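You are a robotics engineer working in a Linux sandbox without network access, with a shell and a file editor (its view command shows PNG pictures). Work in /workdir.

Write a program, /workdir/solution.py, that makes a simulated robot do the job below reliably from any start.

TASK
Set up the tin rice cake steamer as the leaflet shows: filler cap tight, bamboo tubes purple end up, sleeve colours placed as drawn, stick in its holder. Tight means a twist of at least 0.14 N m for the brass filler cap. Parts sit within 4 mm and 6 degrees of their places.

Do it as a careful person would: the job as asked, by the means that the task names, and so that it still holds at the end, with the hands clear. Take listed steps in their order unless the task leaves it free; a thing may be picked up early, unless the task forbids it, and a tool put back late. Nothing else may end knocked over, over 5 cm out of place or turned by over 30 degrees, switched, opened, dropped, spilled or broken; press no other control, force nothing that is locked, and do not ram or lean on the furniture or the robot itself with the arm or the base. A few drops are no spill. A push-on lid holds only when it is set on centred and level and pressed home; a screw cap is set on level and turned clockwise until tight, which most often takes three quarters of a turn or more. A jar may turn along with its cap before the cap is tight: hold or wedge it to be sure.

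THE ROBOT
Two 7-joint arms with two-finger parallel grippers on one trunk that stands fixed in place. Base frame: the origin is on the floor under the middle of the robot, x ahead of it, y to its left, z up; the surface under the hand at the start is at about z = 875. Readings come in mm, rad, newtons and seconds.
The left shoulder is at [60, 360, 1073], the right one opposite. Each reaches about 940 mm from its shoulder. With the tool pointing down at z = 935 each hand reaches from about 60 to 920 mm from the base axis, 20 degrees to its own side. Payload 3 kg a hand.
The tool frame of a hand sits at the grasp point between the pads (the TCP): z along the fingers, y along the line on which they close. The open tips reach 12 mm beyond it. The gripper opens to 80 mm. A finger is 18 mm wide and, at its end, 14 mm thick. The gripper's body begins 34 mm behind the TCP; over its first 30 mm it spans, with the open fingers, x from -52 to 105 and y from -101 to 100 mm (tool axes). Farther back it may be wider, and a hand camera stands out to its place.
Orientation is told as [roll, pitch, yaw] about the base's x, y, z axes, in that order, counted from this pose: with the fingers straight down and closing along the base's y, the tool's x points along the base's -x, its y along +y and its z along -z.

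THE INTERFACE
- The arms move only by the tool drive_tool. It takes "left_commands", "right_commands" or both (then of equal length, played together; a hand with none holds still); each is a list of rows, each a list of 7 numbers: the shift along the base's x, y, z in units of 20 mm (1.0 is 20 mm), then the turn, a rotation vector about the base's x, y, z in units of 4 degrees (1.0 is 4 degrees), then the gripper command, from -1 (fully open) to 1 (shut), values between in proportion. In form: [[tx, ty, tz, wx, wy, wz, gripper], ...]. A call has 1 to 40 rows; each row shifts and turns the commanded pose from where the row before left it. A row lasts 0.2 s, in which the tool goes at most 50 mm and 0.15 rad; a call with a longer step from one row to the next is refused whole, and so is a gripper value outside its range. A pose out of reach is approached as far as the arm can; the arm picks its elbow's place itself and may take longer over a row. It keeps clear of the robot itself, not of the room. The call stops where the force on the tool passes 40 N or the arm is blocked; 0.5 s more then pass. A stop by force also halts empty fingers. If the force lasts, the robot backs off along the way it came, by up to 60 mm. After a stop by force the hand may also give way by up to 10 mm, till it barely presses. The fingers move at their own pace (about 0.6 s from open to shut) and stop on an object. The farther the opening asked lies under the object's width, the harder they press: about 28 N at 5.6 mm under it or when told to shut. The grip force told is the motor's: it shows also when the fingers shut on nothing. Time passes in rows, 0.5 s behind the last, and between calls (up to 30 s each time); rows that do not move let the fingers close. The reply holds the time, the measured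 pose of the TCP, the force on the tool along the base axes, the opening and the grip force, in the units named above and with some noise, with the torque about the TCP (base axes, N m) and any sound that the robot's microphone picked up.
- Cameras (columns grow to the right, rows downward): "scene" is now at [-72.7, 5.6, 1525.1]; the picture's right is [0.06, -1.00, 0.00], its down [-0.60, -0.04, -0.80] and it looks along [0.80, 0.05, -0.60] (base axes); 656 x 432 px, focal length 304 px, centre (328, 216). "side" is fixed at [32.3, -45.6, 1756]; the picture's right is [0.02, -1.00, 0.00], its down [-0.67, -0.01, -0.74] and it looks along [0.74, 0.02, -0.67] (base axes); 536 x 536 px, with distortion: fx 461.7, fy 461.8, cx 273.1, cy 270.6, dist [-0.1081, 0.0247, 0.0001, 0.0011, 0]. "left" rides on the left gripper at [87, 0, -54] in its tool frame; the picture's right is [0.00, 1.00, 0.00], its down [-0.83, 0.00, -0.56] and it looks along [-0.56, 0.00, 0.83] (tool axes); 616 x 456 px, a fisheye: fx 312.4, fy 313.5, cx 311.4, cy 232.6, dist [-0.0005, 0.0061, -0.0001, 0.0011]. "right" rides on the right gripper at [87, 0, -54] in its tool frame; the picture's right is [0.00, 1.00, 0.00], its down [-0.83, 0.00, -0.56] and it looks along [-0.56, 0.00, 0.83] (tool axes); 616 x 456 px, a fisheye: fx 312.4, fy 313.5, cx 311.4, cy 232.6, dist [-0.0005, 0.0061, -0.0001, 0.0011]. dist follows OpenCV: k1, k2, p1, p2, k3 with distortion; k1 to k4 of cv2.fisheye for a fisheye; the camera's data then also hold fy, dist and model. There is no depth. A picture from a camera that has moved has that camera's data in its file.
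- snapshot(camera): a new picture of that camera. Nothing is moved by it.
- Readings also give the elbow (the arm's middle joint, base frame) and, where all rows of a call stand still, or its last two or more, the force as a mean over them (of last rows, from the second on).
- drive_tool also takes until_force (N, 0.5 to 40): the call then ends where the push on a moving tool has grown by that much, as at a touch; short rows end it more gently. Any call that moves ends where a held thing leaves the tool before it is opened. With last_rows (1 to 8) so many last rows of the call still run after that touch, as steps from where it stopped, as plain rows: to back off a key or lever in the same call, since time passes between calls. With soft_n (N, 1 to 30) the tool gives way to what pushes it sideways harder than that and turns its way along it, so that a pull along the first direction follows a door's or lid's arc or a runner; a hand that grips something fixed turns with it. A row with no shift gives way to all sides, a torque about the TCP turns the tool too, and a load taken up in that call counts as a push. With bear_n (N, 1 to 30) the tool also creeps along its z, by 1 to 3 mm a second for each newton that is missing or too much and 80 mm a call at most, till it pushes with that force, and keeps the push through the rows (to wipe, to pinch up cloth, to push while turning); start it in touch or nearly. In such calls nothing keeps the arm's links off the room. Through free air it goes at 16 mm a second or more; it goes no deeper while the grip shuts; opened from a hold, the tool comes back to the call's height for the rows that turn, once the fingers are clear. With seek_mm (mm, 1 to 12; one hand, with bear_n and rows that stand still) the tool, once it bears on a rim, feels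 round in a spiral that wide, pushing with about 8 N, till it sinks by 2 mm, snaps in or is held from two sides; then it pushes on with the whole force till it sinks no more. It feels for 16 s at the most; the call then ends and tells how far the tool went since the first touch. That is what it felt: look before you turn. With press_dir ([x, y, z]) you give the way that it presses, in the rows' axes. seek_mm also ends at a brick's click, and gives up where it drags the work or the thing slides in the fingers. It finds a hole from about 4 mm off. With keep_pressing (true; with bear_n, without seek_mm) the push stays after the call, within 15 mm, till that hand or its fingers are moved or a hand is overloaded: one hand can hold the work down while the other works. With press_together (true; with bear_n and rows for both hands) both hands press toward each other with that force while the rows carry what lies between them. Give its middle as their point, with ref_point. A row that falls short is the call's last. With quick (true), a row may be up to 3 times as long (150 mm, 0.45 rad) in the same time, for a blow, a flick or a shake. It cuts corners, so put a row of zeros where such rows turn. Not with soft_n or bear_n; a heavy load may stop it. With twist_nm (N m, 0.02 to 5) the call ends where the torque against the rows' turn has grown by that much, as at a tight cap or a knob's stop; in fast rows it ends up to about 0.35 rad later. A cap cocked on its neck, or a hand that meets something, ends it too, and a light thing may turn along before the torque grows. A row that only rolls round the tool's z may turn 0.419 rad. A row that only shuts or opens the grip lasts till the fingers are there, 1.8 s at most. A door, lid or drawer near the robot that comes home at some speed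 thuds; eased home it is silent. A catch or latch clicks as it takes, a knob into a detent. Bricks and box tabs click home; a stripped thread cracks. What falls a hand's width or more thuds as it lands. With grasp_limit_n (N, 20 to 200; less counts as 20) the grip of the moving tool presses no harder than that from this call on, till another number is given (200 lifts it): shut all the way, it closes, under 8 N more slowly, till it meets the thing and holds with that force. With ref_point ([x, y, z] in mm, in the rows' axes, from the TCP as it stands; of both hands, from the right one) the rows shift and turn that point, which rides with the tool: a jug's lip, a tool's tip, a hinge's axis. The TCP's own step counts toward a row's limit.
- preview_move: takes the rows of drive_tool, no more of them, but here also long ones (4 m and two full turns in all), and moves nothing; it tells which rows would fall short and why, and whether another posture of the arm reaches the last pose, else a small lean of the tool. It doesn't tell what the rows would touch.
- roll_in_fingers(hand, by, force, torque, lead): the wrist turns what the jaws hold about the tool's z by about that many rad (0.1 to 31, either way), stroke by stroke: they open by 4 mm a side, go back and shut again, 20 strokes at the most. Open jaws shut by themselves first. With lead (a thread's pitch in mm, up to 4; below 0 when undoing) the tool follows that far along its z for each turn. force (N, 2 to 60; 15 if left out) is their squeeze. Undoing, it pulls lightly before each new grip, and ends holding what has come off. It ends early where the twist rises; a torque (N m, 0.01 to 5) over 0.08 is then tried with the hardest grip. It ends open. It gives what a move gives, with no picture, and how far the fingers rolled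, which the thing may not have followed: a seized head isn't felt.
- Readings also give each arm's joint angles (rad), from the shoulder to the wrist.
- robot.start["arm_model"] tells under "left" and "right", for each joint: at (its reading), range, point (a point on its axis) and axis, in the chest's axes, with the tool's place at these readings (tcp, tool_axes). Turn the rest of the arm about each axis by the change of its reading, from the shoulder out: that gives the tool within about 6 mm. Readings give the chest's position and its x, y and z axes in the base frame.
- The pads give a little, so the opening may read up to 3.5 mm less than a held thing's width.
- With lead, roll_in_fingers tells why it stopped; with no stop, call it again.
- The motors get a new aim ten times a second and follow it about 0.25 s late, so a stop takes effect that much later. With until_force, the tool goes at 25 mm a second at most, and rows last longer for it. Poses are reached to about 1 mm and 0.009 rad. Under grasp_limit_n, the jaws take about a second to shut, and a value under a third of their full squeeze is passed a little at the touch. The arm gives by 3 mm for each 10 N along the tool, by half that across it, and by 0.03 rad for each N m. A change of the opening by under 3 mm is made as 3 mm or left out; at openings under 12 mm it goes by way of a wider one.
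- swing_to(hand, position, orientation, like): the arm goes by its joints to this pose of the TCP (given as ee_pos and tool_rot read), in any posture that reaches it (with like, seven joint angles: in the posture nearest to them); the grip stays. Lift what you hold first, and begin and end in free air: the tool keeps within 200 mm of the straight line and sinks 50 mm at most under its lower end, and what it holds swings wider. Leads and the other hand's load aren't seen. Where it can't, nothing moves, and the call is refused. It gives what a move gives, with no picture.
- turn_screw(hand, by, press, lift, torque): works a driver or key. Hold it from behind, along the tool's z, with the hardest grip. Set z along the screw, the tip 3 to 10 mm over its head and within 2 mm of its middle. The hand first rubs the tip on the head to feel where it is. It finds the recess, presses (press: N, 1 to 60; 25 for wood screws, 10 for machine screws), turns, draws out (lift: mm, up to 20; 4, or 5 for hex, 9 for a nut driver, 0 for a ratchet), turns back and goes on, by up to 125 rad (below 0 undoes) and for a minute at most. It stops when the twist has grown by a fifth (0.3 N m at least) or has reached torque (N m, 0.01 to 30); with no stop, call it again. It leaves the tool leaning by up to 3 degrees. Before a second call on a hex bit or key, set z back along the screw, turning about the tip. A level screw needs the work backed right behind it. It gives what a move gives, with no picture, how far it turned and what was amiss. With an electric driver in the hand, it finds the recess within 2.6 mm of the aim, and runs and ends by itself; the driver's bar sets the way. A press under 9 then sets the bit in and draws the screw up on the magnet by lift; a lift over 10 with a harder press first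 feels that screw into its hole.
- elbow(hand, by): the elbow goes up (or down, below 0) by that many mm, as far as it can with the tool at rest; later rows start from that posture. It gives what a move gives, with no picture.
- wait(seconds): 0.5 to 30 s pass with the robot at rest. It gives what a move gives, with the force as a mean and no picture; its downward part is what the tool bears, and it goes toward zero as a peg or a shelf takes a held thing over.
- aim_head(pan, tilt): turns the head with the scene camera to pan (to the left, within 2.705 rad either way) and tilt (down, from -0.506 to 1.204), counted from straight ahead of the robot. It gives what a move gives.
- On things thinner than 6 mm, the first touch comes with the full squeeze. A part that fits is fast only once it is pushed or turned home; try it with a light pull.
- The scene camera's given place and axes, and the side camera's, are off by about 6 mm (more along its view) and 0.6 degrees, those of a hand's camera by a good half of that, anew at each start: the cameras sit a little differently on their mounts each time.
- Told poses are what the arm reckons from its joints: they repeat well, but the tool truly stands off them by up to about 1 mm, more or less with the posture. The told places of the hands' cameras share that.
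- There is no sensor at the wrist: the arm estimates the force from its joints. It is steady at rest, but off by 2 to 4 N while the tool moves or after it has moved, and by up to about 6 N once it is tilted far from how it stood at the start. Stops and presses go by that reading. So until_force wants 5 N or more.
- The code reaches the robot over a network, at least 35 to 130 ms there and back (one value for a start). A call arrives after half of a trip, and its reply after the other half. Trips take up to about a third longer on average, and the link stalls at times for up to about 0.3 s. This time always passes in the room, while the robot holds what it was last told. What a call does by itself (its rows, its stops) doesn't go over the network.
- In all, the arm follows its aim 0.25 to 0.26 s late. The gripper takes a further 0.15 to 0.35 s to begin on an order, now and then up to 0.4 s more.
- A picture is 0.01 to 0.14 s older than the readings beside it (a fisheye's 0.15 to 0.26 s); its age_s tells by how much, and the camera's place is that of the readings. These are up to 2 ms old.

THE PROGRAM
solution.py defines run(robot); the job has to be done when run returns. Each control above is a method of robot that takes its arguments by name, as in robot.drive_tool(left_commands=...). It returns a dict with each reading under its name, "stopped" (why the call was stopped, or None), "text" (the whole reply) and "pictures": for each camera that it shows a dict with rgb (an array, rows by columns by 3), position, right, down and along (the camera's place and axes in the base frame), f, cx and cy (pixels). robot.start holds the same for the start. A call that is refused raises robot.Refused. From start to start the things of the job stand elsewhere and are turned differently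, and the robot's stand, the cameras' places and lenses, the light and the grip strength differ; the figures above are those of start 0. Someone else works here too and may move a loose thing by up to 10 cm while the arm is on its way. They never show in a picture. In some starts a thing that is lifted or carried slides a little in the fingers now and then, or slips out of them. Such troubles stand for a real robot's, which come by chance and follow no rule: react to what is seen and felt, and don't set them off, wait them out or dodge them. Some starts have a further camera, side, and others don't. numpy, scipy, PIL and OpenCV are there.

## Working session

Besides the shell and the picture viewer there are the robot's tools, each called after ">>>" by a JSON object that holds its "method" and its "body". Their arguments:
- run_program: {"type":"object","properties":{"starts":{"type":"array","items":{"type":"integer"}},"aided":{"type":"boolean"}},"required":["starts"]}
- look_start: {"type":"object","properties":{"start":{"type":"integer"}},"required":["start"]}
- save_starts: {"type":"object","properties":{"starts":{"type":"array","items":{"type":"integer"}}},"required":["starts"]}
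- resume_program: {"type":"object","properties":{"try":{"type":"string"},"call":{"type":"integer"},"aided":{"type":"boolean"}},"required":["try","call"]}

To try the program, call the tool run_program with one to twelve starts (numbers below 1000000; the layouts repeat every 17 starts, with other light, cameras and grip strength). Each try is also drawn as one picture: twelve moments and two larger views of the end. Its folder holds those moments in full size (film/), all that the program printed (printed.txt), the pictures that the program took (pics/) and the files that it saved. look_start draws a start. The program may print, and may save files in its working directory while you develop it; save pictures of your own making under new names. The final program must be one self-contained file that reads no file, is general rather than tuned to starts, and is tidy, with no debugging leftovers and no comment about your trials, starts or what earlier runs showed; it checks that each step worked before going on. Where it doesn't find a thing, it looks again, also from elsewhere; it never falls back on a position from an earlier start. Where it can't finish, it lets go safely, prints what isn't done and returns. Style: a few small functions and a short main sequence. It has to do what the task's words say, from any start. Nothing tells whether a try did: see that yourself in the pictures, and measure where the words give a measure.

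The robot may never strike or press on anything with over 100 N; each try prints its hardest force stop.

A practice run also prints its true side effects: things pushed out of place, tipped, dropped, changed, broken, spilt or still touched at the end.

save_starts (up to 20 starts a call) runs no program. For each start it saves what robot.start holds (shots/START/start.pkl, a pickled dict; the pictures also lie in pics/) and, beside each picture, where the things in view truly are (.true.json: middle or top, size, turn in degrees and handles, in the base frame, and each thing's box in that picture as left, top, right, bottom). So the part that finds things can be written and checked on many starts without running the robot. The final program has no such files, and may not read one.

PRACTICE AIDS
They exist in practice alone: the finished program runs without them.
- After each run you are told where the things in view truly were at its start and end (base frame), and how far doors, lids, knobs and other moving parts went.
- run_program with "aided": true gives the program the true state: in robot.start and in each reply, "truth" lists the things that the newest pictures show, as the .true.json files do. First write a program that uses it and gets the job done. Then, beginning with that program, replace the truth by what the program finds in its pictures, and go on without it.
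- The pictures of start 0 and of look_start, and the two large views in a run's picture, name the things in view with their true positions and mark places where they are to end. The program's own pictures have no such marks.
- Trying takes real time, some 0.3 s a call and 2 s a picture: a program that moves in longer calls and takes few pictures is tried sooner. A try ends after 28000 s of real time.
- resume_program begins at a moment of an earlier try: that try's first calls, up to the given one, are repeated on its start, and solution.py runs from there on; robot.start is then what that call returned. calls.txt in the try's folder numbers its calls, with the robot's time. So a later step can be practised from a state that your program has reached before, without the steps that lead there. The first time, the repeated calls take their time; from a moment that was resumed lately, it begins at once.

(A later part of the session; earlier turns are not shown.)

```bash
cd /workdir; sed -n 400,800p dev/main.py
```

```text
    def __init__(self, robot):
        self.robot, self.left, self.right = robot, Hand(robot, 'left'), Hand(robot, 'right')
        self.things, self.fitted, self.spare = {}, [], None
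        self.seats = {'lid': ('boiler', (0, 0, 98)), 'pipe': ('lid', (*PIPE_AT, 22)), 'holder': ('lid', (*HOLDER_AT, -14)),
                      'cap': ('pipe', (0, 0, -5)), 'stick': ('holder', (0, 0, -60)),
                      **{tube: ('lid', (*at, 10)) for tube, at in zip(TUBES, SOCKETS)}}

    def others(self, *names):
        return [thing for name, thing in self.things.items() if name not in names]

    def seat(self, name):
        base, place = self.seats[name]
        return Thing(SHAPES[name], self.things[base].point(place), turned(UP * self.things[base].heading))

    # -- getting about

    def travel(self, hand, to, attitude, alone=True):
        """Go to a pose by the lowest clear way, after the other hand has made room."""
        if alone:
            self.park(self.right if hand is self.left else self.left)
        things = [thing for thing in self.things.values() if thing is not hand.load]
        for height in np.arange(min(hand.at[2], to[2]), 1300, 10):
            start, end = (at * FLAT + UP * max(at[2], height) for at in (hand.at, to))
            if all(hand.room(start + share * (end - start), hand.attitude + share * (attitude - hand.attitude), things) > 10
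                   for share in np.linspace(0, 1, 16)):
                break
        if start[2] > hand.at[2] + 1:
            hand.move(start, step=25, rest=1)
        if end[2] > to[2] + 1:
            hand.move(end, attitude, rest=1)
        hand.move(to, attitude)

    def park(self, hand):
        if norm(hand.at - hand.home) > 5:
            self.travel(hand, hand.home, (0, 0), alone=False)

    def choose(self, hand, options, rise, things, opening):
        """Pick from poses, the better first, one with room for the open hand and in reach from above."""
        def merit(option):
            at, attitude = option
            stretch = max(hand.stretch(at, attitude), hand.stretch(at + rise * UP, attitude))
            return min(hand.room(at, attitude, things, opening), 12) + min(0, STRETCH - stretch)

        ranked = sorted(((merit(option) - .05 * rank, *option) for rank, option in enumerate(options)), key=lambda o: -o[0])
        for _, at, attitude in ranked[:12]:
            if hand.room(at, attitude, things, opening) > 1 and hand.reaches(at + rise * UP, at, attitude):
                return at, attitude
        raise Mishap(f'there is no room for the {hand.side} hand')

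    def look_at(self, hand, point, heading, distance, lean=0):
        for farther, more in product((0, 40, 80), (0, 10, 20, 30)):
            attitude = (heading, lean + more)
            to = point - tool_axes(attitude) @ (CAMERA + (distance + farther) * GAZE)
            if hand.stretch(to, attitude) < STRETCH and hand.room(to, attitude, self.others(), 80) > 20:
                self.travel(hand, to, attitude)
                hand.open(80)
                return hand.look()
        raise Mishap(f'the {hand.side} hand cannot look there')

    # -- finding things

    def search(self, hand, names, around):
        """Look for things from one pair of lookouts after another, till all are found."""
        missing = list(names)
        for offset, heading in ((0, 0), (-100, 30), (100, -30), (0, 60), (0, -60)):
            middle = around * FLAT + (0, offset, TRAY)
            views = [self.look_at(hand, middle + polar(side, heading + 90), heading, 410) for side in (-50, 50)]
            for name in list(missing):
                height = {'boiler': COUNTER, 'leaflet': 936}.get(name, TRAY)
                thing = discover(views, SHAPES[name], middle * FLAT + height * UP, self.others(*missing))
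                if thing:
                    self.things[name] = thing
                    missing.remove(name)
            if not missing:
                return
        raise Mishap('cannot find the ' + ', '.join(missing))

    def sight(self, views, name, radius, give, near=None):
        """Find a thing again near its known place, and tell whether it is there."""
        near = near or self.things[name]
        others = self.others(name, 'boiler')
        thing = detect(views, near.shape, near.at, radius, [near.axes], give, others)
        if thing:
            self.things[name] = thing
        return bool(thing)

    def calibrate(self, hand):
        """Learn how the camera sits on the hand, from views of the lid all round, near and far."""
        lid = self.things['lid']
        ahead = bearing(lid.at - hand.shoulder)
        views = [self.look_at(hand, lid.at, ahead + side, distance)
                 for side, distance in ((55, 270), (0, 360), (-55, 270), (-20, 170))]
        lid.at[2], lid.axes = TRAY, turned(UP * lid.heading)
        fit(views, lid, (30, 30, .3, 0, 0, 10), self.others('lid'), (14, 12, 10, 8, 6, 6, 4, 3, 2.5, 2.5), (3, 3, 3, .35, .35, .35))
        if min(view.likeness(lid) for view in views) < LID.least:
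            hand.mount[:] = 0
            raise Mishap('the views of the lid do not agree')

    def survey(self):
        self.search(self.left, ['boiler', 'leaflet'], np.array([700, 280, 0]))
        self.search(self.right, PARTS, np.array([700, -180, 0]))
        self.calibrate(self.right)
        self.calibrate(self.left)
        tubes = sorted((self.things[name] for name in TUBES), key=lambda tube: -tube.at[1])
        self.things.update(zip(TUBES, tubes))
        self.things['rack'] = Thing(Shape([(*thing.at[:2], 30, 0, 28, 0) for thing in (*tubes, self.things['stick'])]), TRAY * UP)
        self.spare = self.things['lid'].at.copy()

    def read_leaflet(self):
        """Read from the view from above which sleeve goes on which tube."""
        view = self.look_at(self.left, self.things['leaflet'].at, 0, 170, lean=20)
        if not self.sight([view], 'leaflet', 20, (5, 5, 5, 3, 3, 3)):
            raise Mishap('cannot make out the drawing')
        colours = []
        for at in SOCKETS:
            ring = view.project(self.things['leaflet'].point((*SCALE * at, 0) + polar(7.4, np.arange(0, 360, 10))))
            hue = cv2.cvtColor(sample(view.rgb, ring[None]).mean(1, keepdims=True), cv2.COLOR_RGB2HSV)[0, 0, 0]
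            colours.append(min(SLEEVES, key=lambda colour: abs(wrapped(hue - np.mean(COLOURS[colour], 0)[0]))))
        if len(set(colours)) < len(SOCKETS):
            raise Mishap('cannot make out the colours')
        self.seats.update({colour + ' sleeve': (tube, (0, 0, 24)) for colour, tube in zip(colours, TUBES)})

    def refresh(self):
        """Check that the loose parts are where they were, and search for those that are not."""
        loose = [name for name in PARTS if name not in self.fitted]
        view = self.look_at(self.right, np.mean([self.things[name].at for name in loose], 0) * FLAT + TRAY * UP, 0, 400)
        gone = [name for name in loose if not self.sight([view], name, 14, LOOSE)]
        for name in gone:
            at = self.things[name].at
            self.search(self.left if at[1] > self.spare[1] + 60 else self.right, [name], at)

    def measure_boiler(self):
        views = [self.look_at(self.left, self.things['boiler'].at + 100 * UP, heading, 270) for heading in (30, -70)]
        self.things['boiler'].at[2], self.things['boiler'].axes = COUNTER, turned(UP * self.things['boiler'].heading)
        if not self.sight(views, 'boiler', 14, LEVEL):
            self.search(self.left, ['boiler'], self.things['boiler'].at)
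            raise Mishap('the boiler has moved')

    def in_place(self, name):
        """Look whether a part sits in its place."""
        view = self.look_at(self.left, self.things['boiler'].at + 130 * UP, 0, 290, lean=12)
        before, seat = self.things[name], self.seat(name)
        if self.sight([view], name, 10, LOOSE, seat):
            thing = self.things[name]
            askew = abs(wrapped(thing.heading - seat.heading)) * thing.shape.keyed
            if norm((thing.at - seat.at) * FLAT) < 4 and abs(thing.at[2] - seat.at[2]) < 3 and max(thing.tilt, askew) < 5:
                return True
        self.things[name] = before
        return False

    # -- handling things

    def grips(self, hand, thing):
        """List the poses in which the hand may take a thing, the better first."""
        height, _, leans = thing.shape.grip
        if thing.shape is LID:
            return [(thing.point((*at, height)), (wrapped(thing.heading + bearing(at) + side), lean))
                    for lean in leans for at, side in ((SOCKETS[2], 90), (SOCKETS[2], -90))]
        at = thing.point(height * UP)
        return [(at, (bearing(at - hand.shoulder) + side, lean)) for lean in leans for side in sorted(range(-110, 111, 10), key=abs)]

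    def check_load(self, hand, view):
        """See how the load sits in the fingers, and tell how far it has slid out since it was gripped."""
        thing = hand.load
        slides = np.arange(-32, 8)[:, None] * thing.axes[:, 2]
        thing.at = thing.at + slides[view.likeness(thing, shifts=slides).argmax()]
        fit([view], thing, HELD, reaches=(8, 6, 4, 3, 2.5, 2.5))
        hand.carry(thing)
        if thing.local(hand.at)[2] > thing.shape.grip[0] + 8:
            raise Mishap('it has slid too far in the fingers')

    def pick(self, hand, name):
        thing = self.things[name]
        width = thing.shape.grip[1]
        at, attitude = self.choose(hand, self.grips(hand, thing), 60, self.others(name), width + 14)
        place = thing.local(at)
        hand.open(width + 14)
        self.travel(hand, at + 55 * UP, attitude)
        if not self.sight([hand.look()], name, 14, LOOSE):
            raise Mishap('it is no longer there')
        turn = wrapped(self.things[name].heading - thing.heading) * thing.shape.keyed
        thing = self.things[name]
        hand.move(thing.point(place) + 35 * UP, (attitude[0] + turn, attitude[1]))
        if hand.move(thing.point(place), step=8, until_force=8):
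            raise Mishap('the fingers met something')
        hand.grip(width)
        hand.carry(thing)
        hand.origin = thing.at * FLAT + TRAY * UP, hand.attitude
        hand.move(hand.at + 45 * UP, step=15)
        self.check_load(hand, hand.look())

    def upright(self, hand, at, heading):
        """Give the pose of the hand at a heading in which its load stands upright at a point."""
        attitude = (heading, bearing((-hand.hold.axes[2, 2], -hand.hold.axes[0, 2])))
        return at - tool_axes(attitude) @ hand.hold.at, attitude

    def stances(self, hand, at):
        ahead = bearing(at - hand.shoulder)
        return [self.upright(hand, at, ahead + side) for side in sorted(range(-110, 111, 10), key=abs)]

    def release(self, hand):
        hand.open(hand.load.shape.grip[1] + 12)
        hand.move(hand.at + 60 * UP, step=15, rest=1)

    def put_down(self, hand, at, attitude):
        self.travel(hand, at + 30 * UP, attitude)
        hand.move(at - 18 * UP, step=3, until_force=6)
        self.release(hand)

    def pass_over(self, name):
        """Stand a part on a free spot that both hands reach."""
        self.pick(self.right, name)
        others = self.others(name)
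        spot = max(self.spare + (-25, 15, 0) + grid(30, 15),
                   key=lambda at: min(60, *(thing.distance(at[None] + 20 * UP) for thing in others)) - .01 * norm(at - self.spare - (-30, 20, 0)))
        self.put_down(self.right, *self.choose(self.right, self.stances(self.right, spot), 50, others, SHAPES[name].grip[1] + 12))

    def insert(self, hand, name):
        """Lower the load into its place, after a look at both from the side; on a miss, try a little off."""
        base, thing = self.seats[name][0], hand.load
        depth = {'lid': 24, 'cap': 5, 'stick': 60, **dict.fromkeys(TUBES, 24)}.get(name, 126)
        stay = 38 * UP * name.endswith('sleeve')
        seat = self.seat(name)
        options = self.stances(hand, seat.at + stay)
        if thing.shape.keyed:
            options = [self.upright(hand, seat.at, hand.attitude[0] + wrapped(seat.heading - thing.heading))]
        heading = self.choose(hand, options, depth - stay[2] + 12, self.others(name, base), thing.shape.grip[1] + 12)[1][0]
        above = (depth + 12) * UP
        for nudge in (0 * UP, *(polar(1.8, angle) for angle in (0, 180, 90, 270))):
            aside = min((polar(50, heading + side) for side in (-90, 90)), key=lambda way: way @ (seat.at - hand.shoulder))
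            self.travel(hand, *self.upright(hand, seat.at + above + aside, heading))
            view = hand.look()
            self.check_load(hand, view)
            if thing.shape.keyed:
                heading = hand.attitude[0] + wrapped(seat.heading - thing.heading)
            elif not self.sight([view], base, 8, LEVEL if SHAPES[base] is not TUBE else LOOSE):
                raise Mishap(f'the {base} is not where it was')
            seat = self.seat(name)
            mouth = seat.at + depth * self.things[base].axes[:, 2] + nudge
            hand.move(*self.upright(hand, mouth + 10 * UP, heading))
            goal = hand.at - (10 + depth) * UP + stay
            hand.move(goal - 6 * UP * (not stay.any()), step=3, until_force=9 if name == 'lid' else 6)
            if hand.at[2] < goal[2] + min(7, depth / 2):
                return self.release(hand)
            hand.move(self.upright(hand, mouth + 12 * UP, heading)[0], step=10)
        raise Mishap('it does not go in')

    def clear_hands(self):
        """Put back what is held, let go and lift the hands."""
        self.robot.wait(seconds=1.5)
        for hand in (self.left, self.right):
            try:
                if hand.load:
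                    spot, attitude = hand.origin
                    self.put_down(hand, *self.upright(hand, spot, attitude[0]))
            except Mishap as mishap:
                print('While putting it back:', mishap)
            hand.open(max(hand.opening, min(80, hand.read('width') + 12)))
            if hand.at[2] < 1160:
                hand.move(hand.at + 50 * UP, step=10, until_force=15)

    # -- the steps

    def install(self, name):
        hand = self.right if name == 'stick' else self.left
        self.refresh()
        if name == 'lid':
            self.measure_boiler()
        elif hand is self.left and self.things[name].at[1] < self.spare[1] - 110:
            self.pass_over(name)
        try:
            self.pick(hand, name)
            self.insert(hand, name)
        except Mishap as mishap:
            print(name, mishap)
            self.clear_hands()
        if not self.in_place(name):
            raise Mishap('it is not in its place')
        self.fitted.append(name)
        if name == 'lid':
            self.things['lid'].at[2], self.things['lid'].axes = self.seat('lid').at[2], turned(UP * self.things['lid'].heading)
            self.things.update(pipe=self.seat('pipe'), holder=self.seat('holder'))

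    def hold_boiler(self):
        """Take the boiler by the stick's holder, and give the point from which the hand came in."""
        hand, attitude = self.right, (self.things['boiler'].heading + 50, 45)
        view = self.look_at(hand, self.things['holder'].at, attitude[0], 210, lean=20)
        if not self.sight([view], 'holder', 8, LEVEL):
            raise Mishap('the holder is not where it was')
        at = self.things['holder'].at - polar(4, attitude[0]) - 14 * UP
        back = at - 80 * tool_axes(attitude)[:, 2]
        hand.open(36)
        self.travel(hand, back, attitude)
        return at, back

    def twist(self):
        """Turn on slowly and give the torque that the cap bears, as the difference that letting go makes."""
        hand = self.left
        hand.move(hand.at, hand.attitude - (16, 0), turn=2, rest=5, twist_nm=1)
        torque = hand.read('wrist_torque')[2]
        hand.open(38)
        hand.move(hand.at, rest=4)
        return torque - hand.read('wrist_torque')[2]

    def tighten(self):
        """Screw the cap down stroke by stroke while the right hand keeps the boiler from turning."""
        hand, lean, torques = self.left, 12, []
        holder, back = self.hold_boiler()
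        try:
            if self.right.move(holder, step=8, until_force=10):
                raise Mishap('the fingers met the boiler')
            self.right.grip(17)
            hand.open(38)
            self.travel(hand, self.things['cap'].at + 85 * UP, (55, lean), alone=False)
            if not self.sight([hand.look()], 'cap', 8, LOOSE):
                raise Mishap('the cap is not where it was')
            at = self.things['cap'].point(32 * UP) * FLAT + UP * (self.things['pipe'].at[2] + 21)
            hand.move(at + 30 * UP)
            for _ in range(20):
                if hand.move(at, (55, lean), step=8, turn=8, rest=2, until_force=10 if hand.at[2] > at[2] + 10 else 25):
                    raise Mishap('the fingers met something')
                hand.grip(31)
                if torques and torques[-1] > .12 or hand.move(at - .7 * UP, (-65, lean), rest=1, twist_nm=.3):
                    torques.append(self.twist())
                    if len(torques) > 1 and min(torques[-2:]) > .12 and np.mean(torques[-2:]) > .19:
                        break
                else:
                    hand.open(38)
            else:
                raise Mishap('it does not get tight')
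        finally:
            hand.open(max(38, hand.opening))
            hand.move(hand.at + 60 * UP * (hand.at[2] < 1100), step=15, rest=1)
            self.right.open(36)
            self.right.move(back, step=15)
        self.seats['cap'] = ('pipe', (0, 0, -11))
        if not self.in_place('cap'):
            raise Mishap('it is not screwed down')

    def attempt(self, title, step, *arguments):
        """Carry out a step, beginning it anew after a mishap, and tell whether it was done."""
        for _ in range(TRIES):
            try:
                step(*arguments)
                return True
            except (Mishap, self.robot.Refused) as mishap:
                print(f'{title}: {mishap}')
                self.clear_hands()
        return False


def steps(job):
    yield 'find the parts', job.survey
    yield 'read the leaflet', job.read_leaflet
    yield 'put on the lid', job.install, 'lid'
    yield 'put on the cap', job.install, 'cap'
    yield 'tighten the cap', job.tighten
    for name in (*TUBES, *(name for name in job.seats if name.endswith('sleeve')), 'stick'):
        yield f'put in the {name}', job.install, name


def run(robot):
    job = Job(robot)
    for title, *step in steps(job):
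        if not job.attempt(title, *step):
            print(f'Not done: {title}, and all that follows it.')
            break
    else:
        print('The steamer is set up.')
    job.park(job.left)
    job.park(job.right)
```

```bash
cd /workdir; sed -n 104,145p dev/main.py; ls runs | tail -3; diff <(cat dev/main.py dev/tail.py) solution.py && echo same
```

```text
# The least and the most hue, saturation and brightness; white has the brightness 1.
COLOURS = {'tin': ((-30, 0, 0), (330, .3, 9)), 'dark': ((-30, 0, 0), (330, 1, .35)), 'warm': ((20, .35, 0), (50, 1, 9)),
           'brass': ((32, .62, .12), (50, 1, 9)), 'brown': ((18, .4, 0), (40, 1, .4)),
           'purple': ((255, .22, 0), (330, 1, 9)), 'yellow': ((33, .4, 0), (55, 1, 9)),
           'red': ((-25, .25, 0), (15, 1, 9)), 'blue': ((200, .2, 0), (250, 1, 9))}

# How freely a fit may shift a thing along x, y and z and turn it about them.
LEVEL, LOOSE, HELD = (5, 5, .3, 0, 0, 3), (5, 5, 2, .7, .7, 3), (2, 2, 3, .7, .7, 2)


class Thing:
    """A shape at a place."""

    def __init__(self, shape, at, axes=np.eye(3)):
        self.shape, self.at, self.axes = shape, np.array(at, float), axes

    @property
    def heading(self):
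        return bearing(self.axes[:, 0])

    @property
    def tilt(self):
        return np.degrees(np.arccos(np.clip(self.axes[2, 2], -1, 1)))

    def point(self, local):
        return self.at + np.asarray(local, float) @ self.axes.T

    def local(self, points):
        return (points - self.at) @ self.axes

    def distance(self, points):
        x, y, radius, bottom, top, _ = np.array([*self.shape.solids, *self.shape.bulk]).T
        u, v, w = self.local(points).T[..., None]
        return np.maximum(np.hypot(u - x, v - y) - radius, np.maximum(w - top, bottom - w)).min()

    def hides(self, points, eye):
        """Tell for each point whether this thing is in its way to the eye."""
        points = self.local(points)
        rays, hidden = unit(self.local(eye) - points) + 1e-9, np.zeros(len(points), bool)
        for x, y, radius, bottom, top, bore in self.shape.solids:
            off, flat = points[:, :2] - (x, y), (rays[:, :2] ** 2).sum(1)
024_start6
024_start8
024_start9
same
```

>>> {"method": "run_program", "body": {"starts": [2,5], "aided": true}}

```text
start 2: the program ran to its end; ended at 952 s after 636 calls; force stops 0; side effects: none; picture: runs/025_start2/film.png
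truly, at the start (base frame, mm): tin steamer boiler middle [662.0, 239.0, 935.0], turned -90.0 degrees; tin nozzle lid middle [688.0, -7.0, 898.0], turned -53.0 degrees; bamboo tube middle [748.0, -157.0, 956.0], turned -88.0 degrees; cloth grip sleeve middle [647.0, -196.0, 916.0], turned -88.0 degrees; bamboo tube middle [750.0, -213.0, 956.0], turned -88.0 degrees; cloth grip sleeve middle [649.0, -260.0, 916.0], turned -88.0 degrees; bamboo tube middle [752.0, -269.0, 956.0], turned -88.0 degrees; cloth grip sleeve middle [644.0, -132.0, 916.0], turned -88.0 degrees; push stick middle [752.0, -315.0, 969.0], turned -88.0 degrees; brass filler cap middle [653.0, -314.0, 897.0], turned -88.0 degrees; ice block middle [861.0, 188.0, 896.0], turned -180.0 degrees; steamer parts tray middle [692.0, -125.0, 892.0], turned -88.0 degrees; ice block middle [885.0, 140.0, 896.0], turned -180.0 degrees; ice tub middle [885.0, 165.0, 890.0], turned -180.0 degrees; ice block middle [909.0, 188.0, 896.0], turned -180.0 degrees
truly, at the end (base frame, mm): tin steamer boiler middle [663.0, 237.0, 935.0], turned -91.0 degrees; tin nozzle lid middle [662.0, 237.0, 990.0], turned -91.0 degrees; bamboo tube middle [684.0, 282.0, 1058.0], turned 10.0 degrees; cloth grip sleeve middle [612.0, 238.0, 1042.0], turned -47.0 degrees; bamboo tube middle [683.0, 192.0, 1058.0], turned 26.0 degrees; cloth grip sleeve middle [684.0, 192.0, 1042.0], turned 9.0 degrees; bamboo tube middle [612.0, 238.0, 1058.0], turned 13.0 degrees; cloth grip sleeve middle [684.0, 283.0, 1042.0], turned -46.0 degrees; push stick middle [599.0, 165.0, 986.0], turned -48.0 degrees; brass filler cap middle [718.0, 236.0, 1000.0], turned -163.0 degrees; steamer leaflet middle [682.0, 610.0, 1008.0], turned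 -93.0 degrees; steamer parts tray middle [692.0, -125.0, 892.0], turned -88.0 degrees
truly, parts that move: mould plunger slides from 0 (shut) to 12 (open) mm: -0 at the start, -0 to -0 on the way, -0 at the end; baking cabinet right drawer slides from 0 (shut) to 328 (open) mm: 0 at the start, 0 to 0 on the way, 0 at the end; bowl cabinet left drawer slides from 0 (shut) to 328 (open) mm: 0 at the start, 0 to 0 on the way, 0 at the end; bowl cabinet right drawer slides from 0 (shut) to 328 (open) mm: 0 at the start, 0 to 0 on the way, 0 at the end; ice crusher lid turns from 0 (shut) to 110 (open) degrees: -0 at the start, -0 to -0 on the way, -0 at the end
['put in the right tube: it is not in its place', 'put in the front tube: it is not in its place', 'put in the yellow sleeve: it is not in its place', 'put in the blue sleeve: it is not in its place', 'put in the red sleeve: it is not in its place', 'The steamer is set up.'] The steamer is set up.

start 5: the program ran to its end; ended at 1060 s after 669 calls; force stops 0; side effects: none; picture: runs/025_start5/film.png
truly, at the start (base frame, mm): tin steamer boiler middle [696.0, 241.0, 935.0], turned -87.0 degrees; tin nozzle lid middle [698.0, -4.0, 898.0], turned -59.0 degrees; bamboo tube middle [741.0, -159.0, 956.0], turned -94.0 degrees; cloth grip sleeve middle [635.0, -187.0, 916.0], turned -94.0 degrees; bamboo tube middle [737.0, -215.0, 956.0], turned -94.0 degrees; cloth grip sleeve middle [630.0, -251.0, 916.0], turned -94.0 degrees; bamboo tube middle [732.0, -271.0, 956.0], turned -94.0 degrees; cloth grip sleeve middle [640.0, -123.0, 916.0], turned -94.0 degrees; push stick middle [727.0, -317.0, 969.0], turned -94.0 degrees; brass filler cap middle [629.0, -305.0, 897.0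], turned -94.0 degrees; steamer parts tray middle [689.0, -122.0, 892.0], turned -94.0 degrees; ice block middle [861.0, 188.0, 896.0], turned 180.0 degrees; ice block middle [885.0, 140.0, 896.0], turned 180.0 degrees; ice tub middle [885.0, 165.0, 890.0], turned 180.0 degrees; melamine bowl middle [885.0, 325.0, 903.0], turned 180.0 degrees; ice block middle [909.0, 188.0, 896.0], turned 180.0 degrees
truly, at the end (base frame, mm): tin steamer boiler middle [697.0, 241.0, 935.0], turned -89.0 degrees; tin nozzle lid middle [696.0, 240.0, 990.0], turned -89.0 degrees; bamboo tube middle [715.0, 286.0, 1058.0], turned 13.0 degrees; cloth grip sleeve middle [646.0, 238.0, 1042.0], turned -55.0 degrees; bamboo tube middle [717.0, 195.0, 1058.0], turned 30.0 degrees; cloth grip sleeve middle [718.0, 195.0, 1042.0], turned 35.0 degrees; bamboo tube middle [645.0, 239.0, 1058.0], turned 16.0 degrees; cloth grip sleeve middle [716.0, 286.0, 1042.0], turned -37.0 degrees; push stick middle [635.0, 166.0, 986.0], turned -56.0 degrees; brass filler cap middle [752.0, 241.0, 1000.0], turned -172.0 degrees; steamer leaflet middle [683.0, 603.0, 1008.0], turned -87.0 degrees; steamer parts tray middle [689.0, -122.0, 892.0], turned -94.0 degrees
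truly, parts that move: bowl cabinet left drawer slides from 0 (shut) to 328 (open) mm: 0 at the start, 0 to 0 on the way, 0 at the end; bowl cabinet right drawer slides from 0 (shut) to 328 (open) mm: 0 at the start, 0 to 0 on the way, 0 at the end; ice crusher lid turns from 0 (shut) to 110 (open) degrees: -0 at the start, -0 to -0 on the way, -0 at the end
['put in the front tube: it is not in its place', 'put in the yellow sleeve: it is not in its place', 'put in the blue sleeve: it is not in its place', 'put in the red sleeve: it is not in its place', 'put in the red sleeve: it is not in its place', 'The steamer is set up.'] POSTURE right [-0.686, -0.379, 0.538, 2.051, 0.19, 1.424, -0.208]
```

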